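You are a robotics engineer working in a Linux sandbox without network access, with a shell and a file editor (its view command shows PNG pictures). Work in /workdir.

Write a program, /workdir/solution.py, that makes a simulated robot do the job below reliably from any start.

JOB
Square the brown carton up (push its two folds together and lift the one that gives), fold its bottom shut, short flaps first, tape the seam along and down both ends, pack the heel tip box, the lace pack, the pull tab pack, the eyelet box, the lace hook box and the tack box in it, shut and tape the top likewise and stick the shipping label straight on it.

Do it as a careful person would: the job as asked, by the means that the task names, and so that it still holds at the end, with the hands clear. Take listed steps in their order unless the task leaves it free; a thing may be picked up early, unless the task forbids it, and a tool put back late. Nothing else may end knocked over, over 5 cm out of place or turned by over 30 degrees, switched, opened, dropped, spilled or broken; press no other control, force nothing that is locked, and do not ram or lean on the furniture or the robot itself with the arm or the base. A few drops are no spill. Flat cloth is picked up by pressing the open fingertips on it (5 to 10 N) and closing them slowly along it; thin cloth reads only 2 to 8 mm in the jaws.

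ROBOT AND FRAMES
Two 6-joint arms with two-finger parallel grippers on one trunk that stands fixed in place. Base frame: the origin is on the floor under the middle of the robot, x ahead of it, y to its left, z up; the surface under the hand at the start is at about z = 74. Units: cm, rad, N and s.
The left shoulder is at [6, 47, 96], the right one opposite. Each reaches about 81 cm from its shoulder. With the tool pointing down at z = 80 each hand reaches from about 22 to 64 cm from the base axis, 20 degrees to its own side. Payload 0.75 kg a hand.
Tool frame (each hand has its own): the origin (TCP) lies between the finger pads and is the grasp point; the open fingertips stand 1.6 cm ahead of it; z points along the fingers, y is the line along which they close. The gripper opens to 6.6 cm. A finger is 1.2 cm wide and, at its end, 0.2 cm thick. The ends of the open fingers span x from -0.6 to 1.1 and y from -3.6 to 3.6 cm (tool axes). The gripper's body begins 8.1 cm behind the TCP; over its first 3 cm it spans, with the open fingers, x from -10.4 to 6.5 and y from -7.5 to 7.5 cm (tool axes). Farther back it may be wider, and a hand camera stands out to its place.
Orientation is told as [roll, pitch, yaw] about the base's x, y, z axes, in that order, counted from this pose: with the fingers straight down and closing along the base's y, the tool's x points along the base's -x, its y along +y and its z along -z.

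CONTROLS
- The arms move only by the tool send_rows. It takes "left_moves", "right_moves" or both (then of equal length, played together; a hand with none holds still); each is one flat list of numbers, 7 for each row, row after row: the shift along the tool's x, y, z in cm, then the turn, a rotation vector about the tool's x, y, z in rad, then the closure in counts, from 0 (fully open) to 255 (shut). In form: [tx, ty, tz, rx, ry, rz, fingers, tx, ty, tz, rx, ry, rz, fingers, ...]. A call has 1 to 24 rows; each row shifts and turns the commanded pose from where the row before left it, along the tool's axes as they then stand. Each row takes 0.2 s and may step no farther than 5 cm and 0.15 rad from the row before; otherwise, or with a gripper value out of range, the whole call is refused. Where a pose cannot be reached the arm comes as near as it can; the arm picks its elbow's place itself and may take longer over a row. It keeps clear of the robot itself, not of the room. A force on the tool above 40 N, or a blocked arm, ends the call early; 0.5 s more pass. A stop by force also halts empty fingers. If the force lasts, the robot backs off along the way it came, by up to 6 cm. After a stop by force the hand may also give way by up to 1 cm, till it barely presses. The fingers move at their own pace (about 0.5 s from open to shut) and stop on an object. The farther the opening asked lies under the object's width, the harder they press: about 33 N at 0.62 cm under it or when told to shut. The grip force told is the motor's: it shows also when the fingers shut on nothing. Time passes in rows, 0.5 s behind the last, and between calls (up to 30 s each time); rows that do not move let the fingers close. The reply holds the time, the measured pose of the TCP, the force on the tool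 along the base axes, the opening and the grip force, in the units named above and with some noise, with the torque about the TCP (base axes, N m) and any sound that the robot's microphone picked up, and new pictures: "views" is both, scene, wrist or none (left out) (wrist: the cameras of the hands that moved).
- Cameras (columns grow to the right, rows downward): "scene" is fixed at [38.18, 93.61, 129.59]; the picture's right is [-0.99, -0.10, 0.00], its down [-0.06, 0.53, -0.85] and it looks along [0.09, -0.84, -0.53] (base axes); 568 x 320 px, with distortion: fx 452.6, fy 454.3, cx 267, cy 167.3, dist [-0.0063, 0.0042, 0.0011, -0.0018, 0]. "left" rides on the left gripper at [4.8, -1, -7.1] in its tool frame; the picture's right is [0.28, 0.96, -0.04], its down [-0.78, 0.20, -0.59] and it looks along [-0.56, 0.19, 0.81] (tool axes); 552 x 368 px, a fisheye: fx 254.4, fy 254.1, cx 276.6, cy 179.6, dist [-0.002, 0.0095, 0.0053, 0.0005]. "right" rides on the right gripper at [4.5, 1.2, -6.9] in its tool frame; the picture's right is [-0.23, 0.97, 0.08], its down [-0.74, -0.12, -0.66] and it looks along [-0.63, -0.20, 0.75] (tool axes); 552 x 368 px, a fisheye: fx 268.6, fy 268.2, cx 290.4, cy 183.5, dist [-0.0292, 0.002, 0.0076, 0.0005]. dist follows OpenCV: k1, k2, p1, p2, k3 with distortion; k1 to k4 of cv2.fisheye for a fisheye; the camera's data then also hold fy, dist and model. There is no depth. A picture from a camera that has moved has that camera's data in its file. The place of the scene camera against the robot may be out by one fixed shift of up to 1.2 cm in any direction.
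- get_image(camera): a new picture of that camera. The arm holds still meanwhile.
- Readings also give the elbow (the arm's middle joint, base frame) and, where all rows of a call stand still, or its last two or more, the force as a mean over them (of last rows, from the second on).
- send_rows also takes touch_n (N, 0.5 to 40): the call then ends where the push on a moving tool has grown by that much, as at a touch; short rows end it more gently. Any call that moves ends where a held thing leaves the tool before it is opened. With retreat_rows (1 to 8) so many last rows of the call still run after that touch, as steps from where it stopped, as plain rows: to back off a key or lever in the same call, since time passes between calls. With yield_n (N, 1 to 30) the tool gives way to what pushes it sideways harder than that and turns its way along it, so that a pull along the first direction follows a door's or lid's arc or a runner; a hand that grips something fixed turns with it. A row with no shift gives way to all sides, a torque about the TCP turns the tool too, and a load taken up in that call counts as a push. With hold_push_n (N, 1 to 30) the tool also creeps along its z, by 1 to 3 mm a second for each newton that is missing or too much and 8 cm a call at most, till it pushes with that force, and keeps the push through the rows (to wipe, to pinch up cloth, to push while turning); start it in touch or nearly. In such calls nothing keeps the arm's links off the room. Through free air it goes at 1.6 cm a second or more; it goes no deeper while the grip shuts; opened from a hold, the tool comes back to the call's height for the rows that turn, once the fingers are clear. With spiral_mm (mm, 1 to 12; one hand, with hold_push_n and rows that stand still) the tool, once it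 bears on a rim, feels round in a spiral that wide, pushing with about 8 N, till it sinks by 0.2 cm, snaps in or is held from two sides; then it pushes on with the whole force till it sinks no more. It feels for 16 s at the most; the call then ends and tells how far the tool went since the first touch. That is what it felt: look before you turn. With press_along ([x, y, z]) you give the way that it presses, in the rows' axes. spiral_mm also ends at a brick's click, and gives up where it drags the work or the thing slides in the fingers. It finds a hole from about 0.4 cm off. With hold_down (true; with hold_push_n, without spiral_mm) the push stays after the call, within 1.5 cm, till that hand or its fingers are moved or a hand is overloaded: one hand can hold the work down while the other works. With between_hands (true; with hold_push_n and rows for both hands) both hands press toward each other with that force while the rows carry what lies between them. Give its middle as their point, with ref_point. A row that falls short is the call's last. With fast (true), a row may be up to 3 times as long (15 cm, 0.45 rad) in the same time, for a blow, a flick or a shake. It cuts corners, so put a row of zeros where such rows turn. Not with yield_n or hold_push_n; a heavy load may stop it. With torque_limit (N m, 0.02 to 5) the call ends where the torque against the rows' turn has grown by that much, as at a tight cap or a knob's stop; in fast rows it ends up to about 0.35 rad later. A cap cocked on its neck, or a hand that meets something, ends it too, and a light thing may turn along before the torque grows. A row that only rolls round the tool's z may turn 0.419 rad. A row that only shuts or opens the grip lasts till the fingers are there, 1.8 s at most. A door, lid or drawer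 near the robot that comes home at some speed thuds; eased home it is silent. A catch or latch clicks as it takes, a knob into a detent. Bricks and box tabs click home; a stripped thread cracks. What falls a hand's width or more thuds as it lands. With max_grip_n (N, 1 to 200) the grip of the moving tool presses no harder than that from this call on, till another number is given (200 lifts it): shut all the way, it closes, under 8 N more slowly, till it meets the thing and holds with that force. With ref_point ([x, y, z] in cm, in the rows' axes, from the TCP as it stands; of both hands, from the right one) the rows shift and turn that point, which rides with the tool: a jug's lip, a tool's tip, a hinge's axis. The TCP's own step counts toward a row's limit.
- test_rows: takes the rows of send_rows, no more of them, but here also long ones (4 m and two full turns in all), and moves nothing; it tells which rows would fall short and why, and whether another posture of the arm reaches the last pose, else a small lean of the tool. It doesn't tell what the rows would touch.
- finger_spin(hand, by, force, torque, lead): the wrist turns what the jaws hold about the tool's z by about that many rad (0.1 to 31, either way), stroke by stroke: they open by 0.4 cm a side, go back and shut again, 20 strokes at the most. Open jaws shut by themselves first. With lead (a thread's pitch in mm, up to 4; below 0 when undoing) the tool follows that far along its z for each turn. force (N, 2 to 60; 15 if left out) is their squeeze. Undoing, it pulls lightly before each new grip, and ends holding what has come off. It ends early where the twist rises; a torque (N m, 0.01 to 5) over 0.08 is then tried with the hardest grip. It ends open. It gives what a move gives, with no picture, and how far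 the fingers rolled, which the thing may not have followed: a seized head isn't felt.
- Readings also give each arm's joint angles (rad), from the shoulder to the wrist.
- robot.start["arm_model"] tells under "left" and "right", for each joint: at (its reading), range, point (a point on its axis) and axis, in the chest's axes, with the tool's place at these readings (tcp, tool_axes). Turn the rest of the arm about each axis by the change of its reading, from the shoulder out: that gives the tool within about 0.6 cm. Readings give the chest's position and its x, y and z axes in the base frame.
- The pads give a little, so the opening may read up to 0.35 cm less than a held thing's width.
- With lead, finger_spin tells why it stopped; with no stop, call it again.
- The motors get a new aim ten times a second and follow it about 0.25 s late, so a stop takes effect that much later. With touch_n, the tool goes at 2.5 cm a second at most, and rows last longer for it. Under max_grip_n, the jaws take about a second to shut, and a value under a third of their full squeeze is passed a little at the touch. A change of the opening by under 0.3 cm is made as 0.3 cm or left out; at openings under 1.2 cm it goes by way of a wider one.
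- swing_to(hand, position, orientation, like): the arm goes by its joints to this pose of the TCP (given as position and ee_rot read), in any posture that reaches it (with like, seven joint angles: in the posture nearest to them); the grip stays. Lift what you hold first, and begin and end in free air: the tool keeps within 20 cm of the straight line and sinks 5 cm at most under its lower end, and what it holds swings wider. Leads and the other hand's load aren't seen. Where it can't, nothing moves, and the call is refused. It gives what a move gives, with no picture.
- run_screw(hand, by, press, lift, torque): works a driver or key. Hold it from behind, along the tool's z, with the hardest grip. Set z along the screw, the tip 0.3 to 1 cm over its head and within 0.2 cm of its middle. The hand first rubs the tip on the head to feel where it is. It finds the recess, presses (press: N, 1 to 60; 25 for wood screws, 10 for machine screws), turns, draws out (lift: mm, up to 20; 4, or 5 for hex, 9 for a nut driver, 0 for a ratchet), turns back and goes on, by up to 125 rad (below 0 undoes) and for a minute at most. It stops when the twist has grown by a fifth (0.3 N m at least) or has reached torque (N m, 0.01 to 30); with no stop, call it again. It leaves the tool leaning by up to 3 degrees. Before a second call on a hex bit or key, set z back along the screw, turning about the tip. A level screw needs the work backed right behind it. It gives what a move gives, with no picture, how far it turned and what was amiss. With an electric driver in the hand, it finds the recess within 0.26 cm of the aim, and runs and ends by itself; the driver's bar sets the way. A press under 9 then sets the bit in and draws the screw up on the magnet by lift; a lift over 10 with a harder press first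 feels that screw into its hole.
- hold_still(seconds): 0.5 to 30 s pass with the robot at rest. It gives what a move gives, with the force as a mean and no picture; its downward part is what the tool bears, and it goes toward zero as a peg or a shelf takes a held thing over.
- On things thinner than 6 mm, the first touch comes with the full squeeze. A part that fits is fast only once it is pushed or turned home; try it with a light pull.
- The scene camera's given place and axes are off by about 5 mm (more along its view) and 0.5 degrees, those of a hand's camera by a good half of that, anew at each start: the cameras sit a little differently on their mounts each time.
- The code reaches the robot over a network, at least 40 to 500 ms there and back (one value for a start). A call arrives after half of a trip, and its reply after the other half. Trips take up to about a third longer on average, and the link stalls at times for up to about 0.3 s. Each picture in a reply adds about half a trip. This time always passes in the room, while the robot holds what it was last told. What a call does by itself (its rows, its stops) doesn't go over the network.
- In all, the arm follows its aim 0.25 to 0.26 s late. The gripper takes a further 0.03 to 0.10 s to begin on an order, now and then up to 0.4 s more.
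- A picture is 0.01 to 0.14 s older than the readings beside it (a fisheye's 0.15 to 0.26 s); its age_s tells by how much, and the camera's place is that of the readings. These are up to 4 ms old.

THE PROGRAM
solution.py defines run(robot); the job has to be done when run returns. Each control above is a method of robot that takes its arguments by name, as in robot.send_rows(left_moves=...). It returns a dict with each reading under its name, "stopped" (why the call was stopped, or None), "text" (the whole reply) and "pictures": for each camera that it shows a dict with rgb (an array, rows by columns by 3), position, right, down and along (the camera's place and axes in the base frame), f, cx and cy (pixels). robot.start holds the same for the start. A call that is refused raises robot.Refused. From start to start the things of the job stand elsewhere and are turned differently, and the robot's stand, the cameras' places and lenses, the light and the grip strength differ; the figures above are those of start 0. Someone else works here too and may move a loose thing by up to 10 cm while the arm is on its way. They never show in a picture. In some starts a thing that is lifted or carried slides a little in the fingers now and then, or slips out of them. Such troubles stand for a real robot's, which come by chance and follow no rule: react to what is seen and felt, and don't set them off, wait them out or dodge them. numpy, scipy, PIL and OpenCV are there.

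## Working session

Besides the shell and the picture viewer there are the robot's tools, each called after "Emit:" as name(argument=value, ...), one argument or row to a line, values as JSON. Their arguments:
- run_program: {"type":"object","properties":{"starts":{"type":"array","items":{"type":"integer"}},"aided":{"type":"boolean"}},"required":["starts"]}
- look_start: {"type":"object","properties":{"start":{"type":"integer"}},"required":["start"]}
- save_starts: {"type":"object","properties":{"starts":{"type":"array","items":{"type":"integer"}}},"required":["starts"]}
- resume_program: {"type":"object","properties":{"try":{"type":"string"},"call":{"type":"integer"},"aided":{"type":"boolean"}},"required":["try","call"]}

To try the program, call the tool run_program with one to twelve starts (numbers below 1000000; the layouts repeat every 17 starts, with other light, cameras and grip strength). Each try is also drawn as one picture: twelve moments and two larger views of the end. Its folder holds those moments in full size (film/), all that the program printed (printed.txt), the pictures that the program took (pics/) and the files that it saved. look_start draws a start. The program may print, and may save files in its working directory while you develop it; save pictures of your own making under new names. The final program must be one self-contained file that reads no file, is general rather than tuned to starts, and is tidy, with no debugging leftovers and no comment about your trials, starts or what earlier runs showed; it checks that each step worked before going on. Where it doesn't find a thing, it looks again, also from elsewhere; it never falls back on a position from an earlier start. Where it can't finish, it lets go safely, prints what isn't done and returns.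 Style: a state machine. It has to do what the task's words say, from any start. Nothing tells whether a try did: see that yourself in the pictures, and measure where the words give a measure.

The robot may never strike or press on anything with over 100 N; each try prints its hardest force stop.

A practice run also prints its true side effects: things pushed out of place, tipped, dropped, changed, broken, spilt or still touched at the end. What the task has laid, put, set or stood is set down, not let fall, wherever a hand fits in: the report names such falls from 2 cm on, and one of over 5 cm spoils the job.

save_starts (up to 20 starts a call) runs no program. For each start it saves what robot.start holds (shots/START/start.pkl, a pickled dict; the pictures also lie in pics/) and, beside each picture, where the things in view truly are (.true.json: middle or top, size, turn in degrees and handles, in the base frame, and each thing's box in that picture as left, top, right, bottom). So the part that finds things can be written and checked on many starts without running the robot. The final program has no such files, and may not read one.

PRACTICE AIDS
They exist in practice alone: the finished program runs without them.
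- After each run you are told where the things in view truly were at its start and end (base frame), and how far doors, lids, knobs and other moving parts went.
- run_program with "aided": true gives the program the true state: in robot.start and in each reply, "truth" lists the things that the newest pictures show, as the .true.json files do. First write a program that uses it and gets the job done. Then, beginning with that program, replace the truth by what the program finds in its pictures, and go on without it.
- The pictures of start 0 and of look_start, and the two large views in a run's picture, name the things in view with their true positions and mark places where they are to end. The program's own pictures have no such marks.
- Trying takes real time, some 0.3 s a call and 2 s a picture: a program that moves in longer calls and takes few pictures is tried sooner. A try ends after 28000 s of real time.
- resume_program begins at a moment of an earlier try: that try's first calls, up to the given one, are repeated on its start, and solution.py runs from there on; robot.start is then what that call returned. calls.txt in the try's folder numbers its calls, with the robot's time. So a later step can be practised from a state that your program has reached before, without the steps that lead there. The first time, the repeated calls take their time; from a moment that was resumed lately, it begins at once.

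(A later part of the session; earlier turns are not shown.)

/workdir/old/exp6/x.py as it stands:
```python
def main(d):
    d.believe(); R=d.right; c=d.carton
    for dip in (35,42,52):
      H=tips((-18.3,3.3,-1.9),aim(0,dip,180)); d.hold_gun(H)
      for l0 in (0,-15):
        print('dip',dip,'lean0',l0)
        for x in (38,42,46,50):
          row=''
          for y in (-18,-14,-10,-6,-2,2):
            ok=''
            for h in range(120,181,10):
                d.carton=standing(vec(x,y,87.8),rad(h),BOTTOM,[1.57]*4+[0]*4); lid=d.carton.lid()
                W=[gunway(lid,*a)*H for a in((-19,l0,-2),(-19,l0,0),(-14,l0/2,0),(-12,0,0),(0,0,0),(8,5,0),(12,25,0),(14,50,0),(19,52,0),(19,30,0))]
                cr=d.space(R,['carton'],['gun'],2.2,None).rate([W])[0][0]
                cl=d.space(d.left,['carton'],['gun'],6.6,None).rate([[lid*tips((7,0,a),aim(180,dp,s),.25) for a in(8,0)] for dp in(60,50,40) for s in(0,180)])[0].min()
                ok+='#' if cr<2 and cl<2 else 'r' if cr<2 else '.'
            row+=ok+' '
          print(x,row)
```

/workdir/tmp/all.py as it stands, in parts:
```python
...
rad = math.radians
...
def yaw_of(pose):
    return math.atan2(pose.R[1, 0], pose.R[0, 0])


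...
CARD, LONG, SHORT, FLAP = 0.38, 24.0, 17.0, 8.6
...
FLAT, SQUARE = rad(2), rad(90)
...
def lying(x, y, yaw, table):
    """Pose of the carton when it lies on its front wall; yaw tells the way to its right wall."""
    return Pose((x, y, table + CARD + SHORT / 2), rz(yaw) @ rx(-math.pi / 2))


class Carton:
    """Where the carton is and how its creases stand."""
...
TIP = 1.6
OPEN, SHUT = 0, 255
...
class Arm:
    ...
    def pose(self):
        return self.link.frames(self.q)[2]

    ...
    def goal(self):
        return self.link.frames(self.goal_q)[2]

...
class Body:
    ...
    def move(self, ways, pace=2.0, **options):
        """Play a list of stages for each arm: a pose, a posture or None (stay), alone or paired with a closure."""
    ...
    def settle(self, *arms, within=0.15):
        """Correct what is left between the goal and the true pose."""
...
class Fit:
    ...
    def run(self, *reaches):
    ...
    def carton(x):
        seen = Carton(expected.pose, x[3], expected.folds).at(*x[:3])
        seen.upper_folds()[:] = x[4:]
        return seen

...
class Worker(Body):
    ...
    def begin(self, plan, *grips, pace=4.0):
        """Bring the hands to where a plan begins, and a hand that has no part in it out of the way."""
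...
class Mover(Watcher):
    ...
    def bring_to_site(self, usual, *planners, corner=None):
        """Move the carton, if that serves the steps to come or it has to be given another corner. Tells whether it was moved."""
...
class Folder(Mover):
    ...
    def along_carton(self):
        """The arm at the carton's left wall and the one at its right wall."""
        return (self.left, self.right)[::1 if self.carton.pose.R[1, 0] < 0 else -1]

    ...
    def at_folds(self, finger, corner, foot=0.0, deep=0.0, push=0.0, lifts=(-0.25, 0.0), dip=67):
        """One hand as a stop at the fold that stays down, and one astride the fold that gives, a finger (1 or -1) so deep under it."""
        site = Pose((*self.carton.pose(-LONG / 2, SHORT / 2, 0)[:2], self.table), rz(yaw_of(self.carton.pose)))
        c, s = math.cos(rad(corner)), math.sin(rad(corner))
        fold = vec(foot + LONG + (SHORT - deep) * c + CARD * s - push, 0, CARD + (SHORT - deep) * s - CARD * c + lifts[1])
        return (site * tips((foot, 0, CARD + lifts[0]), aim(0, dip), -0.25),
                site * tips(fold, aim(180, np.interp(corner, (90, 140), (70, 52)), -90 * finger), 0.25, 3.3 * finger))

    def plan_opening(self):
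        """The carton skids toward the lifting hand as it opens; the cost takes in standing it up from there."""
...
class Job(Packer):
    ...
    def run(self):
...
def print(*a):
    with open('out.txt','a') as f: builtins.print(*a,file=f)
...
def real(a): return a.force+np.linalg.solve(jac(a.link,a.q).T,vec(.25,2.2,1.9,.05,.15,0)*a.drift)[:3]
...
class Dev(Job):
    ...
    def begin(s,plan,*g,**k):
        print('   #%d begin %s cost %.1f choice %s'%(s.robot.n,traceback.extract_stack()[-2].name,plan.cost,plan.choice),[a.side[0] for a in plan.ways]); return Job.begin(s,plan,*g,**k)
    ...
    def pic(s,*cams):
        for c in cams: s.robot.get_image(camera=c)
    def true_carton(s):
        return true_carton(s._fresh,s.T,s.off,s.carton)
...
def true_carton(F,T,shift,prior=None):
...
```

```bash
cd /workdir && cat src/e_see.py
```

```text
# Tints: red and blue against green, and how far they may stray in strength and in hue.
CARDBOARD, PAPER, GREY = (0.16, -0.28, 0.17, 0.11), (0.01, -0.02, 0.16, 0.12), (-0.02, -0.03, 0.13, 0.1)
RED, TAPE = (0.72, -0.09, 0.36, 0.2), (0.33, -0.57, 0.22, 0.14)
ITEMS = {"heel tip box": ((7.08, 5.06, 3.54), (0.04, -0.68, 0.36, 0.13)), "lace pack": ((8.59, 4.03, 2.52), (-0.46, -0.32, 0.32, 0.12)),
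         "pull tab pack": ((7.58, 4.03, 2.23), (0.2, 0.43, 0.3, 0.14)), "eyelet box": ((6.08, 4.56, 3.03), (-0.4, 0.36, 0.36, 0.16)),
         "lace hook box": ((5.56, 4.56, 3.03), PAPER), "tack box": ((5.56, 4.05, 2.83), RED)}


class Eye:
    """What is known of one camera beyond its data: how it truly sits, and its colour cast."""

    def __init__(self, arm=None):
        self.arm = arm
        self.mount = np.zeros(6)
        self.cast = np.zeros(2, np.float32)


class View(Camera):
    """A picture as the program uses it: with the posture it was taken in and what of the robot is in it."""
    COARSE = 4

    def __init__(self, data, eye, arms):
        super().__init__(data)
        self.eye, self.given = eye, self.pose
        if eye.arm:
            self.reading = eye.arm.reading
            self.given = eye.arm.link.frames(self.reading)[2].inv() * self.pose
        self.place()
        self.colour = cv2.GaussianBlur(self.rgb.astype(np.float32), (0, 0), 0.7)
        self.cover = self.robot_depth(arms)

    def place(self):
        arm, mount = self.eye.arm, self.eye.mount
        self.pose = Pose(self.given.p + mount[:3], turn(mount[3:]) @ self.given.R)
        if arm:
            self.pose = arm.link.frames(self.reading + arm.offsets)[2] * self.pose

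    def robot_depth(self, arms):
        """How far the camera sees, on a coarse grid, before it meets the robot or the rim of its lens."""
        grid = np.mgrid[:self.h:self.COARSE, :self.w:self.COARSE][::-1].transpose(1, 2, 0)
        rays = self.rays(grid.reshape(-1, 2))
        depth = np.minimum(Boxes(FRAME).depths(self.pose.p, rays).min(0), 999)
        for arm in arms:
            middles, radii = arm.balls(arm.q, loaded=False)
            away = np.linalg.norm(middles - self.pose.p, axis=1)
            along = rays @ (middles - self.pose.p).T
            hit = (along > 0) & (away ** 2 - along ** 2 < (radii + 0.008 * away) ** 2) & (away > radii + 1.5)
            depth = np.minimum(depth, np.where(hit, along - radii, 999).min(1))
        depth = depth.reshape(grid.shape[:2]) * (cv2.blur(self.colour.max(2), (9, 9))[::self.COARSE, ::self.COARSE] > 9)
        return cv2.erode(depth.astype(np.float32), np.ones((3, 3)))

    def hide(self, boxes):
        """Leave out what lies behind a thing."""
        grid = np.mgrid[:self.h:self.COARSE, :self.w:self.COARSE][::-1].reshape(2, -1).T
        self.cover = np.minimum(self.cover, boxes.depths(self.pose.p, self.rays(grid)).min(0).reshape(self.cover.shape) + 1.5)

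    def shows(self, points, pixels=None):
        """Which of the points are in the picture and not behind the robot."""
        pixels = self.project(points) if pixels is None else pixels
        cell = np.clip((pixels / self.COARSE + 0.5).astype(int), 0, np.subtract(self.cover.shape[::-1], 1))
        line = points - self.pose.p
        away = np.linalg.norm(line, axis=-1)
        inside = (pixels > 1).all(-1) & (pixels < (self.w - 2, self.h - 2)).all(-1) & (line @ self.pose.R[:, 2] > 0.3 * away)
        return inside & (self.cover[cell[..., 1], cell[..., 0]] > away)

    def hues(self, colours):
        """Red and blue against green, as logarithms, without the camera's cast."""
        logs = np.log(colours + 0.1 * colours.max(-1, keepdims=True) + 3)
        return logs[..., ::2] - logs[..., 1:2] - self.eye.cast

    def likeness(self, colours, tint):
        """How much each colour is like a tint, from 0 to 1."""
        red, blue, along, across = tint
        way = unit((red, blue))
        off = (self.hues(colours) - (red, blue)) @ np.array([way / along, way[::-1] * (1, -1) / across]).T
        like = 1 / (1 + (off ** 2).sum(-1) ** 2)
        return like * np.clip(colours.max(-1) / 60 - 2.9, 0, 1) if tint is PAPER else like

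    def edges(self, pixels, normals, outline, reach, tint):
        """Across each contour point, how far out the thing ends in the picture, and how plainly."""
        steps = np.arange(-reach - 3, reach + 3.1, 0.5)
        line = sample(self.colour, pixels[:, None] + normals[:, None] * steps[:, None])
        like = self.likeness(line, tint)
        change = np.linalg.norm(line[:, 8:-4] - line[:, 4:-8], axis=2) / (np.linalg.norm(line[:, 6:-6], axis=2) + 30)
        inner, outer = like[:, :-12], like[:, 12:]
        plain = np.sqrt(change) * inner * (1 - 0.8 * outer * outline[:, None] * (reach > 5 and tint is not GREY))
        at = (plain * (1 - 0.3 * (steps[6:-6] / reach) ** 2)).argmax(1)
        each = np.arange(len(at))
        near = line[each[:, None], at[:, None] + np.arange(13)]
        slope = np.maximum((np.diff(near, axis=1) * (near[:, -1:] - near[:, :1])).sum(2), 0) ** 2
        return steps[at + 6] + slope @ np.arange(-2.75, 3, 0.5) / (slope.sum(1) + 1e-9), plain[each, at]


class Fit:
    """Adjusts numbers until the contours of the boxes that they describe lie on the edges in the pictures."""
    PLAIN = 0.16

    def __init__(self, views, shape, start, spread, tint, spacing=0.8, slip=1.5):
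        self.views, self.shape, self.tint, self.spacing, self.slip = views, shape, tint, spacing, slip
        self.start, self.spread = np.array(start, float), np.array(spread, float)
        self.x = self.start.copy()
        self.shifts = np.zeros((len(views), 2))

    def marks(self, boxes, reach):
        """For each picture the contour points, their normals, the edge pixels found for them and how plain those are."""
        for view, shift in zip(self.views, self.shifts):
            index, local, pixels, normals, behind = boxes.contour(view, self.spacing)
            seen = view.shows(boxes.place(index, local), pixels) & (behind > (1.5 if reach < 6 else 99))
            index, local, pixels, normals = index[seen], local[seen], pixels[seen] + shift, normals[seen]
            out, plain = view.edges(pixels, normals, np.isinf(behind[seen]), reach, self.tint) if seen.any() else np.zeros((2, 0))
            yield index, local / boxes.half[index], normals, pixels + normals * out[:, None], plain

    def misses(self, x, marks):
        boxes = self.shape(x)
        return np.concatenate([((view.project(boxes.place(index, share * boxes.half[index])) - found) * normals).sum(1)
                               for view, (index, share, normals, found, _) in zip(self.views, marks)])

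    def scan(self, i, values):
        """Set one of the numbers to the value at which the edges bear the contours out best."""
        support = []
        for self.x[i] in values:
            marks = list(self.marks(self.shape(self.x), 3))
            plain = np.concatenate([mark[4] for mark in marks])
            support.append((np.minimum(plain / self.PLAIN / 2, 1) / (1 + (self.misses(self.x, marks) / 2) ** 4) - 0.45).sum())
        self.x[i] = values[np.argmax(support - ((values - self.start[i]) / self.spread[i]) ** 2 / 2)]

    def run(self, *reaches):
        n = len(self.x)
        for reach in reaches:
            marks = list(self.marks(self.shape(self.x), reach))
            miss = self.misses(self.x, marks)
            plain = np.concatenate([mark[4] for mark in marks]) > self.PLAIN
            slopes = np.array([(self.misses(self.x + nudge, marks) - miss) * 100 for nudge in np.diag(self.spread) / 100]).T
            slopes = np.hstack([slopes, block_diag(*(mark[2] * self.slip for mark in marks))])
            was = np.r_[(self.x - self.start) / self.spread, 0 * self.shifts.ravel()]
            step, scale = np.r_[np.zeros(n), self.shifts.ravel() / self.slip], max(0.6, reach / 5)
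            for _ in range(8):
                weighted = slopes.T * (plain / (scale ** 2 + (miss + slopes @ step) ** 2) / 4)
                step = np.linalg.solve(weighted @ slopes + np.eye(len(step)), -weighted @ miss - was)
            self.x = self.x + step[:n] * self.spread
            self.shifts = step[n:].reshape(-1, 2) * self.slip
            self.left = miss + slopes @ step
            self.points = len(miss)
            self.share = (plain & (np.abs(self.left) < 1.5)).sum() / (self.points + 10)
        self.shape(self.x)
        return self


def plan_grid(middle, span, cell, yaw=0.0):
    """A square grid of level points round a middle, its rows along the yaw."""
    steps = np.arange(-round(span / cell), round(span / cell) + 1) * cell
    return Pose(middle, rz(yaw))(np.stack([*np.meshgrid(steps, steps), np.zeros((len(steps),) * 2)], -1))


def plan_view(views, grid, tint):
    """How much each point of a grid has a tint, as a mean over the pictures in which the nearer ones count more."""
    total, weight = 0, 0.02
    for view in views:
        pixels = view.project(grid)
        share = view.shows(grid, pixels) * (40 / np.linalg.norm(grid - view.pose.p, axis=-1)) ** 2
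        total, weight = total + share * view.likeness(sample(view.colour, pixels), tint), weight + share
    return (total / weight).astype(np.float32)


def oblong(half, middle=(0, 0)):
    return lambda xy: (np.abs(xy - middle[:2]) - half[:2]).max(-1)


def matches(grid, yaws, size, *layers, count=1):
    """The best unlike poses, with scores, in which shapes are filled and their rims are not; a layer is (plan, shape, rim)."""
    cell = norm(grid[0, 1] - grid[0, 0])
    yaws = np.radians(yaws)
    scores = np.zeros((len(yaws), *grid.shape[:2]), np.float32)
    for score, yaw in zip(scores, yaws):
        for plan, shape, rim in layers:
            out = shape(plan_grid((0, 0, 0), size, cell, -yaw)[..., :2])
            inside = np.clip(0.5 - out / cell, 0, 1)
            around = np.clip(0.5 - (out - rim) / cell, 0, 1) - inside
            score += cv2.filter2D(plan, -1, np.float32(inside / inside.sum() - around / around.sum()), borderType=cv2.BORDER_REPLICATE)
    found = []
    for _ in range(count):
        k, i, j = np.unravel_index(scores.argmax(), scores.shape)
        found.append((scores[k, i, j], Pose(grid[i, j], rz(yaws[k]))))
        alike = np.abs(wrap(yaws - yaws[k], len(yaws) * (yaws[1] - yaws[0]))) < 0.8
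        scores[alike[:, None, None] & (np.linalg.norm(grid - grid[i, j], axis=2) < size / 2)] = -9
    return found


def locate(views, parts, tint, guesses, doubt, reaches=(12, 6, 3, 3), spacing=0.4):
    """The best fit of a level thing from scored guesses, with doubts in x, y, z, yaw and scale: how sure, pose, scale."""
    found = []
    for score, guess in guesses:
        place = lambda x: Pose(guess.p + x[:3], rz(x[3]) @ guess.R)
        shape = lambda x: Boxes((place(x) * Pose(part.p * x[4], part.R), np.multiply(half, x[4])) for part, half in parts)
        fit = Fit(views, shape, (0, 0, 0, 0, 1), doubt, tint, spacing, 0.8).run(*reaches)
        found.append((fit.share + score / 2 - abs(fit.x[4] - 1), fit.share, place(fit.x), fit.x[4]))
    return max(found, key=lambda entry: entry[0])[1:]


def filled(plan, cells):
    return cv2.morphologyEx(plan, cv2.MORPH_CLOSE, np.ones((cells, cells)))


def find_flat_carton(views, table):
    grid = plan_grid((50, 5, table), 45, 1.0)
    plan = plan_view(views, grid, (*CARDBOARD[:2], 0.22, 0.18))
    score, pose = matches(grid, range(-180, 0, 4), 31, (plan, oblong(((LONG + SHORT) / 2, RIM[FRONT] + FLAP)), 4))[0]
    return score, vec(*pose(-SHORT / 2, 0, 0)[:2], yaw_of(pose), table)


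def edge_tint(name):
    """The tint of an item in the shade too."""
    return GREY if ITEMS[name][1] is PAPER else ITEMS[name][1]


def find_item(views, name, near, span, scale=1.0, tint=None):
    """An item on the level of a place and within a span of it; its pose is that of its lower face."""
    half = vec(*ITEMS[name][0]) * scale / 2
    grid = plan_grid(near + UP * 2 * half[2], span + 5, 0.2)
    plan = plan_view(views, grid, tint or ITEMS[name][1])
    face, words = (filled(plan, 5), oblong(half), 0.8), (1.5 * (filled(plan, 5) - plan), oblong(half * (0.75, 0.6, 1)), 0.8)
    guesses = [(score, pose.moved(-2 * half * UP)) for score, pose in matches(grid, range(0, 180, 6), 6, face, words, count=4)]
    return locate(views, [(Pose(half * UP), half)], edge_tint(name), guesses, (0.5, 0.5, 0.3, 0.1, 0.03))


def find_gun(views, near, span):
    grid = plan_grid(near + UP * 5, span + 12, 0.4)
    handle = oblong(GUN_RED[0][1], GUN_RED[0][0].p - ROLL_AXLE)
    shape = lambda xy: np.minimum(np.linalg.norm(xy, axis=-1) - HUB, handle(xy))
    guesses = matches(grid, range(0, 360, 6), 21, (plan_view(views, grid, RED), shape, 1.5), count=2)
    return locate(views, GUN_RED, RED, [(score, pose * Pose(-ROLL_AXLE - UP * 2.1)) for score, pose in guesses], (1, 1, 0.3, 0.1, 0.001))


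def find_label(views, near, span):
    grid = plan_grid(near, span + 8, 0.3)
    guesses = matches(grid, range(-90, 90, 6), 9, (filled(plan_view(views, grid, PAPER), 7), oblong(LABEL), 1.2), count=3)
    return locate(views, [(Pose(), LABEL)], PAPER, guesses, (1, 1, 0.3, 0.1, 0.005))


def find_leaflet(views, table, table_tint):
    grid = plan_grid((72, 5, table), 55, 1.0)
    plan = plan_view(views, grid, GREY) - plan_view(views, grid, table_tint)
    guesses = matches(grid, range(-60, 60, 4), 26, (plan / 2, oblong((3, LEAFLET[0][1][1]), vec(3, 0)), 3), count=3)
    return locate(views, LEAFLET, GREY, guesses, (2, 2, 0.2, 0.1, 0.02), (20, 10, 5, 3), 1.5)


def find_board(views, table):
    grid = plan_grid((52, 25, table + BOARD[2] * 2), 45, 0.7)
    load = sum(plan_view(views, grid + UP * 2, ITEMS[name][1]) for name in ("heel tip box", "pull tab pack"))
    guesses = matches(grid, range(0, 180, 6), 20, (filled(plan_view(views, grid, GREY), 11), oblong(BOARD), 2.5), (6 * load, oblong(BOARD), 2.5), count=4)
    return locate(views, [(Pose(-BOARD * UP), BOARD)], GREY, guesses, (1.5, 1.5, 0.2, 0.1, 0.04), (20, 10, 5, 3), 1.0)


def find_table_top(views, carton, table):
    """The tint of the table round the flat carton, and the outline of what has that tint."""
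    middle = vec(*carton.middle()[:2], table)
    grid = plan_grid(middle, 70, 1.0)
    ring = grid[np.abs(carton.boxes().distance(grid) - 3) < 1.5][None]
    tint = (*np.median(np.vstack([view.hues(sample(view.colour, view.project(ring)))[view.shows(ring)] for view in views]), 0), 0.2, 0.1)
    top = cv2.morphologyEx(plan_view(views, grid, tint), cv2.MORPH_OPEN, np.ones((4, 4))) > 0.5
    return tint, cv2.convexHull(np.float32(grid[top][:, :2]))


def calibrate(views, eyes, guess):
    """Find the joints' offsets and the cameras' true places and casts from pictures of the flat carton."""
    def shape(x):
        for eye, numbers in zip(eyes, x[4:].reshape(-1, 12)):
            eye.mount = numbers[:6]
            if eye.arm:
                eye.arm.offsets = numbers[6:]
        for view in views:
            view.place()
        return carton_boxes(lying(*x[:4]), FLAT)

    card = plan_grid(Carton(lying(*guess), FLAT).middle(), 9, 1.0)
    spread = [3, 3, 0.1, 1]
    for eye in eyes:
        hues = np.vstack([view.hues(sample(view.colour, view.project(card)))[view.shows(card)] for view in views if view.eye is eye])
        if len(hues) > 50:
            eye.cast = eye.cast + np.median(hues, 0) - CARDBOARD[:2]
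        spread += [*np.repeat((0.25, 0.005) if eye.arm else (0.8, 0.01), 3), 0.03, 0.015, 0.015, 0.05, 0.04, 0.05]
    return Fit(views, shape, np.r_[guess, np.zeros(12 * len(eyes))], spread, CARDBOARD, 1.0, 0.5).run(45, 30, 15, 6, 3, 3)


def fit_carton(views, expected, taped, shift=(0, 0, 0)):
    """The fit of a carton that is about as expected, and that carton; taped are the ends that are known to be shut."""
    def carton(x):
        seen = Carton(expected.pose, x[3], expected.folds).at(*x[:3])
        seen.upper_folds()[:] = x[4:]
        return seen

    loose = expected.stands() and expected.upper_end() not in taped
    spread = [4, 4, 0.3, 0.02 if taped or expected.corner < 0.2 else 0.25] + [0.3 if loose else 0.02] * 4
    start = np.r_[expected.site() + shift, expected.corner, expected.upper_folds()]
    fit = Fit(views, lambda x: carton(x).boxes(), start, spread, CARDBOARD, 0.8, 1.0).run(50, 35, 20, 10, 6)
    for i in range(4, 8) if loose else ():
        fit.scan(i, np.radians(np.arange(-12, 112, 4)))
    return fit.run(5, 3, 3), carton(fit.x)
```

```bash
cd /workdir && cat exp/dev.py exp/all.py mk.sh calls.py
```

```text
np.set_printoptions(suppress=True, precision=2, linewidth=200)
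import traceback, time, pickle, builtins, base64, zlib, sys, copy
def print(*a):
    with open('out.txt','a') as f: builtins.print(*a,file=f)
def enc(o):
    if isinstance(o,dict): return {k:enc(v) for k,v in o.items()}
    if type(o) in (list,tuple): return type(o)(enc(v) for v in o)
    if type(o).__name__ in globals() and hasattr(o,'__dict__'): return {'@':type(o).__name__,'d':enc(o.__dict__)}
    return o
def dec(o):
    if isinstance(o,dict):
        if '@' in o:
            x=object.__new__(globals()[o['@']]); x.__dict__.update(dec(o['d'])); return x
        return {k:dec(v) for k,v in o.items()}
    if type(o) in (list,tuple): return type(o)(dec(v) for v in o)
    return o
class Spy:
    def __init__(s,robot): s._r=robot; s.n=0; s.Refused=robot.Refused; s.start=dict(robot.start); s.hook=None; s.before=None
    def __getattr__(s,name):
        def call(**k):
            if s.before: s.before()
            s.n+=1
            r=getattr(s._r,name)(**k)
            if s.hook: s.hook(name,r)
            return r
        return call
def jac(link,q):
    P=link.frames(q)[2]; J=np.zeros((6,6))
    for i in range(6):
        d=np.zeros(6); d[i]=1e-4; Q=link.frames(q+d)[2]; J[:3,i]=(Q.p-P.p)/1e-4/100; J[3:,i]=turn_of(Q.R@P.R.T)/1e-4
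    return J
def real(a): return a.force+np.linalg.solve(jac(a.link,a.q).T,vec(.25,2.2,1.9,.05,.15,0)*a.drift)[:3]
class Stop(Exception): pass
class Dev(Job):
    until=None
    def __init__(s, robot):
        spy=Spy(robot); s.T={}; s._fresh={}; s._states={}; s._pics=[]; s._calls=[]; s.v={}; s.off=np.zeros(3); s.state=None; s._t=time.time()
        res=globals().get('RESUME')
        if res:
            st=dec(pickle.loads(zlib.decompress(base64.b64decode(res)))); spy.start={**st['reply'],**spy.start}
            spy.start.setdefault('arm_model',{k:{'point':[0,[6,y,0]]} for k,y in zip(SIDES,(47,-47))})
        Job.__init__(s,spy); spy.hook=s.hook
        if res:
            spy.n=st.pop('n'); st.pop('reply'); arms=st.pop('arms'); eyes=st.pop('eyes'); s.__dict__.update(st)
            for k in SIDES: s.arms[k].__dict__.update(arms[k].__dict__)
            for k,e in s.eyes.items(): e.mount,e.cast=eyes[k].mount,eyes[k].cast
            s.survey=getattr(s,s.state)
        else: s.hook('start',spy.start)
    def enter(s,state):
        s.state=state.__name__; s.snap(); print('== %s #%d t%.0f real%.0f cpu%.0f'%(s.state,s.robot.n,s.reply.get('t',0),time.time()-s._t,time.process_time()))
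        if s.until and s.until(): raise Stop()
        return state()
    def report(s,state,e):
        print('!! #%d'%s.robot.n,state.__name__,str(e)[:150],[(f.name,f.lineno) for f in traceback.extract_tb(e.__traceback__)][2:]); s.show('at')
    def begin(s,plan,*g,**k):
        print('   #%d begin %s cost %.1f choice %s'%(s.robot.n,traceback.extract_stack()[-2].name,plan.cost,plan.choice),[a.side[0] for a in plan.ways]); return Job.begin(s,plan,*g,**k)
    def shift(s,plan,there):
        print('   shift to',there.site()*(1,1,57.3)); return Job.shift(s,plan,there)
    def see_carton(s,*o,**k):
        e=s.carton
        try: return Job.see_carton(s,*o,**k)
        finally:
            c=s.carton; t=s.true_carton()
            for n,c in(('meant',e),('seen ',c),('TRUE ',t)):
                if c: print('      ',n,describe(c))
    def take_stock(s):
        if 'brown carton' in s.T and not s.off.any(): s.off=s.carton.boxes().p[0]-s.T['brown carton']['centre']; print('   off',s.off)
        return Job.take_stock(s)
    def see_grasp(s):
        Job.see_grasp(s); g=s._fresh.get('red tape gun')
        if g: G=(s.right.pose*s.grasp.inv()).inv(); print('       TRUE gun',G(g['centre']+s.off)-(-14.13,5.05,0),G(g['handles'][0]+s.off)-(-23.5,3.3,0))
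    def snap(s):
        st={k:v for k,v in s.__dict__.items() if k[0]!='_' and k not in('robot','left','right','reply','views','survey','until','carried')}
        st.update(n=s.robot.n,reply={k:v for k,v in s.reply.items() if k not in('pictures','truth')})
        s._states[s.robot.n]=zlib.compress(pickle.dumps(enc(st)))
    def hook(s,name,r):
        if r.get('truth') and r.get('pictures'):
            for t in r['truth']: s.T[t['name']]=t; s._fresh[t['name']]=t
        for c,p in (r.get('pictures') or {}).items():
            p=dict(p); p['rgb']=cv2.imencode('.png',np.asarray(p['rgb'],np.uint8))[1].tobytes()
            s._pics.append(dict(n=s.robot.n,cam=c,data=p,truth=r.get('truth'),arms=enc(s.arms),eye=(s.eyes[c].mount,s.eyes[c].cast),carton=copy.deepcopy(enc(s.carton)),table=s.table,things=enc(s.things),taped=set(s.taped),off=s.off,grasp=enc(s.grasp),scale=s.scale,tag=[f.name for f in traceback.extract_stack()[-11:-2]]))
        if name!='get_image':
            if name!='start': s._fresh={}
            s._calls.append((s.robot.n,name,r.get('stopped'),r.get('t'),[f.name for f in traceback.extract_stack()[-8:-4]],{k:(a.link.frames(joints_read(r,k)+a.offsets)[2](0,0,TIP),a.goal(0,0,TIP),r[k+'_contact_force'],r[k+'_width']) for k,a in s.arms.items() if k+'_contact_force' in r}))
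            for l in r.get('text','').split('\n'):
                if l and not l.startswith(('t:','left_','right_','chest','truth','pictures','taken')) and 'joints allow' not in l and 'stops so far' not in l: print('   TXT',s.robot.n,l[:160])
    def show(s,tag,sides=SIDES):
        for k in sides:
            a=s.arms[k]; m=a.pose; g=a.goal
            print(f"   #{s.robot.n} {tag} {k[0]} tip{m(0,0,TIP).round(1)} e{m.p-g.p} F{a.force.round()} w{a.width}")
    def pic(s,*cams):
        for c in cams: s.robot.get_image(camera=c)
    def true_carton(s):
        return true_carton(s._fresh,s.T,s.off,s.carton)
    def note(s,tag,cams=('scene',),sides=SIDES):
        s.show(tag,sides); s.pic(*cams); c=s.true_carton()
        if c: print('    TRUE',describe(c))
    def why(s,arm,way,**room):
        sp=s.space(arm,**room); q=arm.link.solve(np.array([a.p for a in way]),np.array([a.R for a in way])); q=np.unwrap(q,axis=1)
        print(arm.side,'cost',sp.rate([way])[0],'stretch',arm.link.span(q[0]).round())
        for k in (0,1): print('   slack',arm.link.slack(q[k]-arm.offsets),'bend',q[k,:,4].round(1))
        print('   free',sp.clearance(q[0]).round(1))
    def save(s):
        s.snap()
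        pickle.dump(s._pics,open('pics.pkl','wb')); pickle.dump(s._calls,open('calls.pkl','wb')); pickle.dump(s._states,open('states.pkl','wb'))
WALLS=('front','right','back','left')
PARTS=['brown carton']+['brown carton %s wall'%w for w in WALLS[1:]]+['brown carton %s %s flap'%(w,e) for e in('bottom','top') for w in WALLS]
def describe(c):
    return "(%.1f %.1f %.1f) yaw %.1f up %.2f corner %.1f"%(*c.middle(),math.degrees(yaw_of(c.pose)),c.pose.R[2,2],math.degrees(c.corner))+f" {np.degrees(c.upper_folds()).round().astype(int)}"
def true_carton(F,T,shift,prior=None):
    corner=prior.corner if prior else rad(2)
    for k in (1,2,3):
        if PARTS[k] in F: corner=rad(F[PARTS[k]]['now'] if k!=2 else 180-F[PARTS[k]]['now'])
    c=Carton(Pose(),corner,[rad(T[n]['now']) if n in T else 0 for n in PARTS[4:]]); B=c.boxes(); a=[];b=[]
    for k,n in enumerate(PARTS):
        if n in F:
            a.append(B.p[k]); b.append(F[n]['centre']+shift)
            if k>=4: a.append(flap_frame(wall_frames(c.pose,corner)[k%4],k%4,BOTTOM if k<8 else TOP,0).p); b.append(F[n]['pivot']+shift)
    if len(a)<3: return None
    a=np.array(a); b=np.array(b)
    if np.linalg.svd(a-a.mean(0))[1][1]<2: return None
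    R=Rotation.align_vectors(b-b.mean(0),a-a.mean(0))[0].as_matrix(); c.pose=Pose(b.mean(0)-R@a.mean(0),R)
    return c
def run(robot):
    d=Dev(robot)
    try: main(d)
    except Stop: pass
    except Exception:
        e=sys.exc_info(); print('FAIL',repr(e[1])[:200],[(f.name,f.lineno) for f in traceback.extract_tb(e[2])][1:])
    print('END #%d t%.0f real%.0f'%(d.robot.n,d.reply.get('t',0),time.time()-d._t)); d.save()
def main(d): d.run()
#!/bin/bash
# mk.sh exp/x.py [run_dir call]
cd /workdir; cat src/[a-h]_*.py exp/dev.py $1 > solution.py
if [ -n "$2" ]; then python3 -c "
import pickle,base64
print('RESUME=',base64.b64encode(pickle.load(open('runs/$2/states.pkl','rb'))[$3]))" >> solution.py; fi
python3 -c "import ast;ast.parse(open('solution.py').read())"
import sys,pickle,numpy as np
np.set_printoptions(suppress=True,precision=1,linewidth=200)
for n,name,st,t,tag,A in pickle.load(open('/workdir/runs/%s/calls.pkl'%sys.argv[1],'rb')):
    if int(sys.argv[2])<=n<=int(sys.argv[3]):
        print(n,name[:5],'STOP' if st else '',[x for x in tag if x not in('go','move','play','follow','<lambda>','run','enter','main')][-1:],*['%s%s e%s F%s w%.1f'%(k[0],p,p-g,np.round(F).astype(int),w) for k,(p,g,F,w) in A.items() if len(sys.argv)<5 or k[0] in sys.argv[4]])
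```

```bash
cd /workdir && python3 calls.py 075_start0 62 88 | cut -c1-170; python3 calls.py 075_start0 167 174 | cut -c1-170; python3 calls.py 075_start1 73 79 | cut -c1-170
```

```text
63 send_  ['open_up'] l[41.9 22.9 74.4] e[-0.1 -0.   0.3] F[0 1 7] w6.5 r[ 43.6 -16.8  75.3] e[ 0.1 -0.   0.6] F[-4 -6 24] w6.6
64 send_  ['open_up'] l[42.3 22.4 74.4] e[0.3 0.5 0.3] F[-11  10   9] w6.6 r[ 43.5 -17.2  76. ] e[ 0.1 -0.   0. ] F[11  7 -9] w6.6
65 send_  ['open_up'] l[42.3 22.5 74.4] e[0.4 0.5 0.3] F[-11  12  12] w6.6 r[ 44.1 -15.6  77.6] e[ 0.7 -1.4 -0.6] F[ -1 -12  -9] w6.6
66 send_  ['open_up'] l[42.3 22.5 74.4] e[0.4 0.5 0.3] F[-10  12  14] w6.6 r[ 44.3 -15.5  77.6] e[ 0.9 -2.6 -0.9] F[-14 -27   3] w6.6
67 send_  ['open_up'] l[42.5 23.  74.4] e[0.5 1.1 0.1] F[ 8  8 -2] w6.6 r[ 44.7 -13.7  85. ] e[ 1.4 -2.1 -0. ] F[  0 -18  -5] w6.6
68 send_  ['open_up'] l[42.5 22.5 74.4] e[0.5 0.5 0.3] F[-11  14  16] w6.6 r[ 44.6 -13.4  79.2] e[1.2 0.9 3.2] F[ -2 -13  28] w6.7
69 send_  ['open_up'] l[42.2 21.8 74.4] e[ 0.2 -0.1  0.3] F[-13   7  11] w6.6 r[ 44.3 -15.   79. ] e[0.9 2.2 3.2] F[ 8 12  9] w6.7
70 send_  ['settle'] l[42.3 21.8 74.4] e[ 0.3 -0.1  0.3] F[-13   8  12] w6.6 r[ 44.  -15.3  78.7] e[0.6 1.9 2.9] F[ 4 13 20] w6.7
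71 send_ STOP ['settle'] l[42.2 21.8 74.4] e[ 0.2 -0.1  0.3] F[0 1 3] w6.6 r[ 44.  -15.4  78.7] e[0.6 1.8 2.9] F[-4 -2  0] w6.6
72 swing  ['settle'] l[42.2 21.8 74.4] e[ 0.2 -0.1  0.3] F[0 2 3] w6.6 r[ 44.  -15.3  78.7] e[-0.  0.  0.] F[-4 -2 -3] w6.6
73 send_  ['open_up'] l[42.4 22.2 74.4] e[0.5 0.3 0.3] F[2 5 4] w6.6 r[ 44.6 -13.8  79.8] e[1.2 0.5 1.8] F[ 9  3 -1] w6.6
74 send_  ['open_up'] l[42.4 22.1 74.4] e[0.4 0.1 0.3] F[1 2 2] w6.6 r[ 44.1 -16.3  79.7] e[0.6 0.8 1.7] F[12  9  1] w6.6
75 send_  ['open_up'] l[42.3 21.9 74.4] e[0.3 0.  0.3] F[2 0 0] w6.6 r[ 44.5 -16.5  78.7] e[1.  0.7 2.5] F[-8 -9 21] w6.6
76 send_  ['settle'] l[42.3 21.9 74.4] e[0.3 0.  0.3] F[2 0 1] w6.6 r[ 44.4 -16.4  78.2] e[1.  0.7 2. ] F[ -7 -13  32] w6.7
77 send_ STOP ['settle'] l[42.3 21.9 74.4] e[0.3 0.  0.3] F[3 0 0] w6.6 r[ 44.5 -16.3  78.2] e[1.  0.9 2. ] F[ 0  0 -1] w6.6
78 swing  ['settle'] l[42.3 21.9 74.4] e[0.3 0.  0.3] F[3 0 0] w6.6 r[ 44.5 -16.2  78.2] e[-0.  0.  0.] F[-3 -2 -2] w6.6
79 send_ STOP ['settle'] l[42.3 21.9 74.4] e[0.3 0.  0.3] F[2 0 0] w6.6 r[ 44.4 -16.2  77.8] e[0.9 1.  1.6] F[0 0 0] w6.6
80 swing  ['settle'] l[42.3 21.9 74.4] e[0.3 0.  0.3] F[2 1 0] w6.6 r[ 44.4 -16.2  77.8] e[-0.  0.  0.] F[ 0 -1 -2] w6.6
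81 send_  ['settle'] l[42.3 21.9 74.4] e[0.3 0.  0.3] F[3 0 0] w6.6 r[ 43.8 -16.2  77.4] e[0.4 0.9 1.2] F[ -6 -10  34] w6.7
82 send_ STOP ['settle'] l[42.3 21.9 74.4] e[0.3 0.  0.3] F[3 0 0] w6.6 r[ 44.2 -16.2  77.5] e[0.7 1.  1.3] F[2 0 0] w6.6
83 swing  ['settle'] l[42.3 21.9 74.4] e[0.3 0.  0.3] F[ 2 -1  1] w6.6 r[ 44.2 -16.2  77.5] e[-0.  0.  0.] F[-4 -3 -2] w6.6
84 send_ STOP ['settle'] l[42.3 21.9 74.4] e[0.3 0.  0.3] F[2 0 0] w6.6 r[ 44.3 -16.3  77. ] e[0.8 0.8 0.8] F[-3 -3  0] w6.6
85 swing  ['settle'] l[42.3 21.9 74.4] e[0.3 0.  0.3] F[2 0 0] w6.6 r[ 44.3 -16.3  77. ] e[-0.  0.  0.] F[-4 -1 -1] w6.6
86 send_  ['settle'] l[42.3 21.9 74.4] e[0.3 0.  0.3] F[ 2 -1  0] w6.6 r[ 44.  -16.6  76.4] e[0.5 0.6 0.2] F[-12  -3  33] w6.7
87 send_  ['open_up'] l[42.4 22.1 74.4] e[0.4 0.2 0.3] F[2 2 3] w6.6 r[ 43.6 -14.7  78.5] e[ 0.3 -0.4  0.1] F[-2 -5 -9] w6.6
88 send_  ['open_up'] l[42.4 22.1 74.4] e[0.4 0.1 0.3] F[2 2 0] w6.6 r[ 43.6 -17.1  78.6] e[0.1 0.1 0.2] F[13  8 -7] w6.6
168 send_  ['open_up'] l[41.2 22.7 74.4] e[-0.   0.1  0.3] F[-11   6  15] w6.5 r[ 43.6 -17.3  75.3] e[-0.1 -0.2  0.6] F[-8 -9 22] w6.6
169 send_  ['open_up'] l[41.7 22.2 74.4] e[0.5 0.7 0.3] F[-14  17  20] w6.6 r[ 43.7 -17.5  76.2] e[0.1 0.  0.1] F[10  7 -9] w6.6
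170 send_  ['open_up'] l[41.8 22.  74.4] e[0.5 0.5 0.3] F[-12  16  17] w6.6 r[ 44.  -16.   77.8] e[ 0.5 -1.3 -0.4] F[ -2 -12  -9] w6.6
171 send_  ['open_up'] l[41.8 22.1 74.4] e[0.6 0.6 0.3] F[-13  15  17] w6.6 r[ 44.4 -15.9  77.8] e[ 1.  -2.5 -0.8] F[-13 -27   4] w6.6
172 send_  ['open_up'] l[41.8 22.2 74.4] e[0.6 0.7 0.1] F[ 6  4 -2] w6.6 r[ 43.9 -13.   85.2] e[ 0.6 -1.   0.2] F[ 0 -9 -5] w6.6
173 send_  ['open_up'] l[42.3 14.1 74.8] e[0.6 0.6 0.1] F[1 3 7] w6.6 r[43.2 -5.8 92.7] e[0.2 0.3 1.4] F[-10  -9   8] w6.5
174 send_  ['open_up'] l[40.3 35.5 94.2] e[-0.2  0.  -0.1] F[  0  -1 -10] w6.6 r[43.2 -5.6 92.9] e[0.2 0.4 1.5] F[-11  -9   8] w6.5
74 send_  ['open_up'] l[32.4 28.4 75.2] e[-0.   0.2  0.3] F[-11  13  28] w6.5 r[ 35.7 -11.5  75.9] e[ 0.3 -0.   0.5] F[ 1 -3 16] w6.6
75 send_ STOP ['open_up'] l[32.4 28.3 75.3] e[-0.1  1.2  0.4] F[1 0 0] w6.6 r[ 35.8 -11.6  76.1] e[ 0.3  0.2 -0.6] F[ 0 -1  3] w6.6
76 swing  ['open_up'] l[32.4 28.3 75.3] e[-0.  0. -0.] F[ 0  1 -4] w6.6 r[ 35.8 -11.6  76.1] e[ 0.3  0.2 -0.6] F[0 0 2] w6.6
77 swing  ['open_up'] l[32.4 28.3 75.3] e[-0.  0. -0.] F[-1  2 -4] w6.6 r[ 35.8 -11.5  76.1] e[-0.   0.1  0. ] F[ 3  3 -1] w6.6
78 send_ STOP ['open_up'] l[32.5 28.2 75.2] e[-0.   1.   0.4] F[-2  0  4] w6.5 r[ 35.7 -11.7  76.6] e[ 0.2  0.2 -0. ] F[-2 -2  4] w6.6
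79 swing  [] l[32.4 28.2 75.3] e[-0. -0.  0.] F[0 2 1] w6.6 r[ 35.7 -11.7  76.7] e[ 0.2  0.2 -0. ] F[-2 -2  4] w6.6
```

```bash
cd /workdir && cat > exp/squeeze.py <<'EOF'
def main(d):
    Dev.until=lambda s: s.state=='square_up'
    try: d.run()
    except Stop: pass
    d.bring_to_site(d.FLAT_SITE, d.plan_opening)
    plan=d.plan_opening(); finger,skid=plan.choice
    stop,lifter=arms=d.along_carton()
    d.begin(plan,OPEN)
    play=lambda pairs,pace: d.move(dict(zip(arms,map(list,zip(*pairs)))),pace=pace)
    squeeze=lambda: (lifter.pose.p-lifter.goal.p-stop.pose.p+stop.goal.p)@d.carton.pose.R[:,0]
    def truth(update=False):
        d.pic('scene'); c=d.true_carton()
        if update and c: d.carton=Carton(lying(*c.pose(0,SHORT/2,0)[:2],yaw_of(c.pose),d.table),FLAT)
        return math.degrees(c.corner) if c else -1
    for dip in (67,76,58):
        H=lambda foot,push,a,b: d.at_folds(finger,0,foot,0,push,(a,b),dip)
        play([H(-0.8,-1.6,2,2),H(-0.8,-1.6,1.2*math.cos(rad(dip))-0.7,-0.3)],1.2)
        fs=stop.pose(-0.25,0,TIP)[2]-d.table; fl=lifter.pose(0.25,3.3*finger,TIP)[2]-d.table
        print('dip',dip,'floors %.2f %.2f'%(fs,fl),real(stop).round(),real(lifter).round())
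        for high in (0.5,0.7,0.85,1.0,1.15):
            s=fs-CARD-0.03
            play([H(-0.8,-1.6,s+0.3,fl+high),H(0,-0.7,s+0.1,fl+high),H(0,-0.7,s,fl+high)],1.2); d.settle(lifter,within=0.1)
            out='  high %.2f'%high
            for push,lift in ((1.8,0),(2.8,0),(2.8,2)):
                ok=play([H(0,push,s,fl+high+lift)],0.4)
                c=truth()
                out+=' | c%.1f sq%.1f F%.0f z%.2f zs%.2f%s'%(c,squeeze(),real(lifter)@d.carton.pose.R[:,0],lifter.pose(0.25,3.3*finger,TIP)[2]-d.table-fl,stop.pose(-0.25,0,TIP)[2]-d.table-fs,'' if ok else ' STOP')
                if c>12 or squeeze()<0.6: break
            play([H(-0.3,-1.6,s+0.3,fl+high+lift+0.5*(squeeze()<0.6))],1.0)
            print(out,'| rest %.1f'%truth(True))
EOF
./mk.sh exp/squeeze.py
```

```text
(no output)
```

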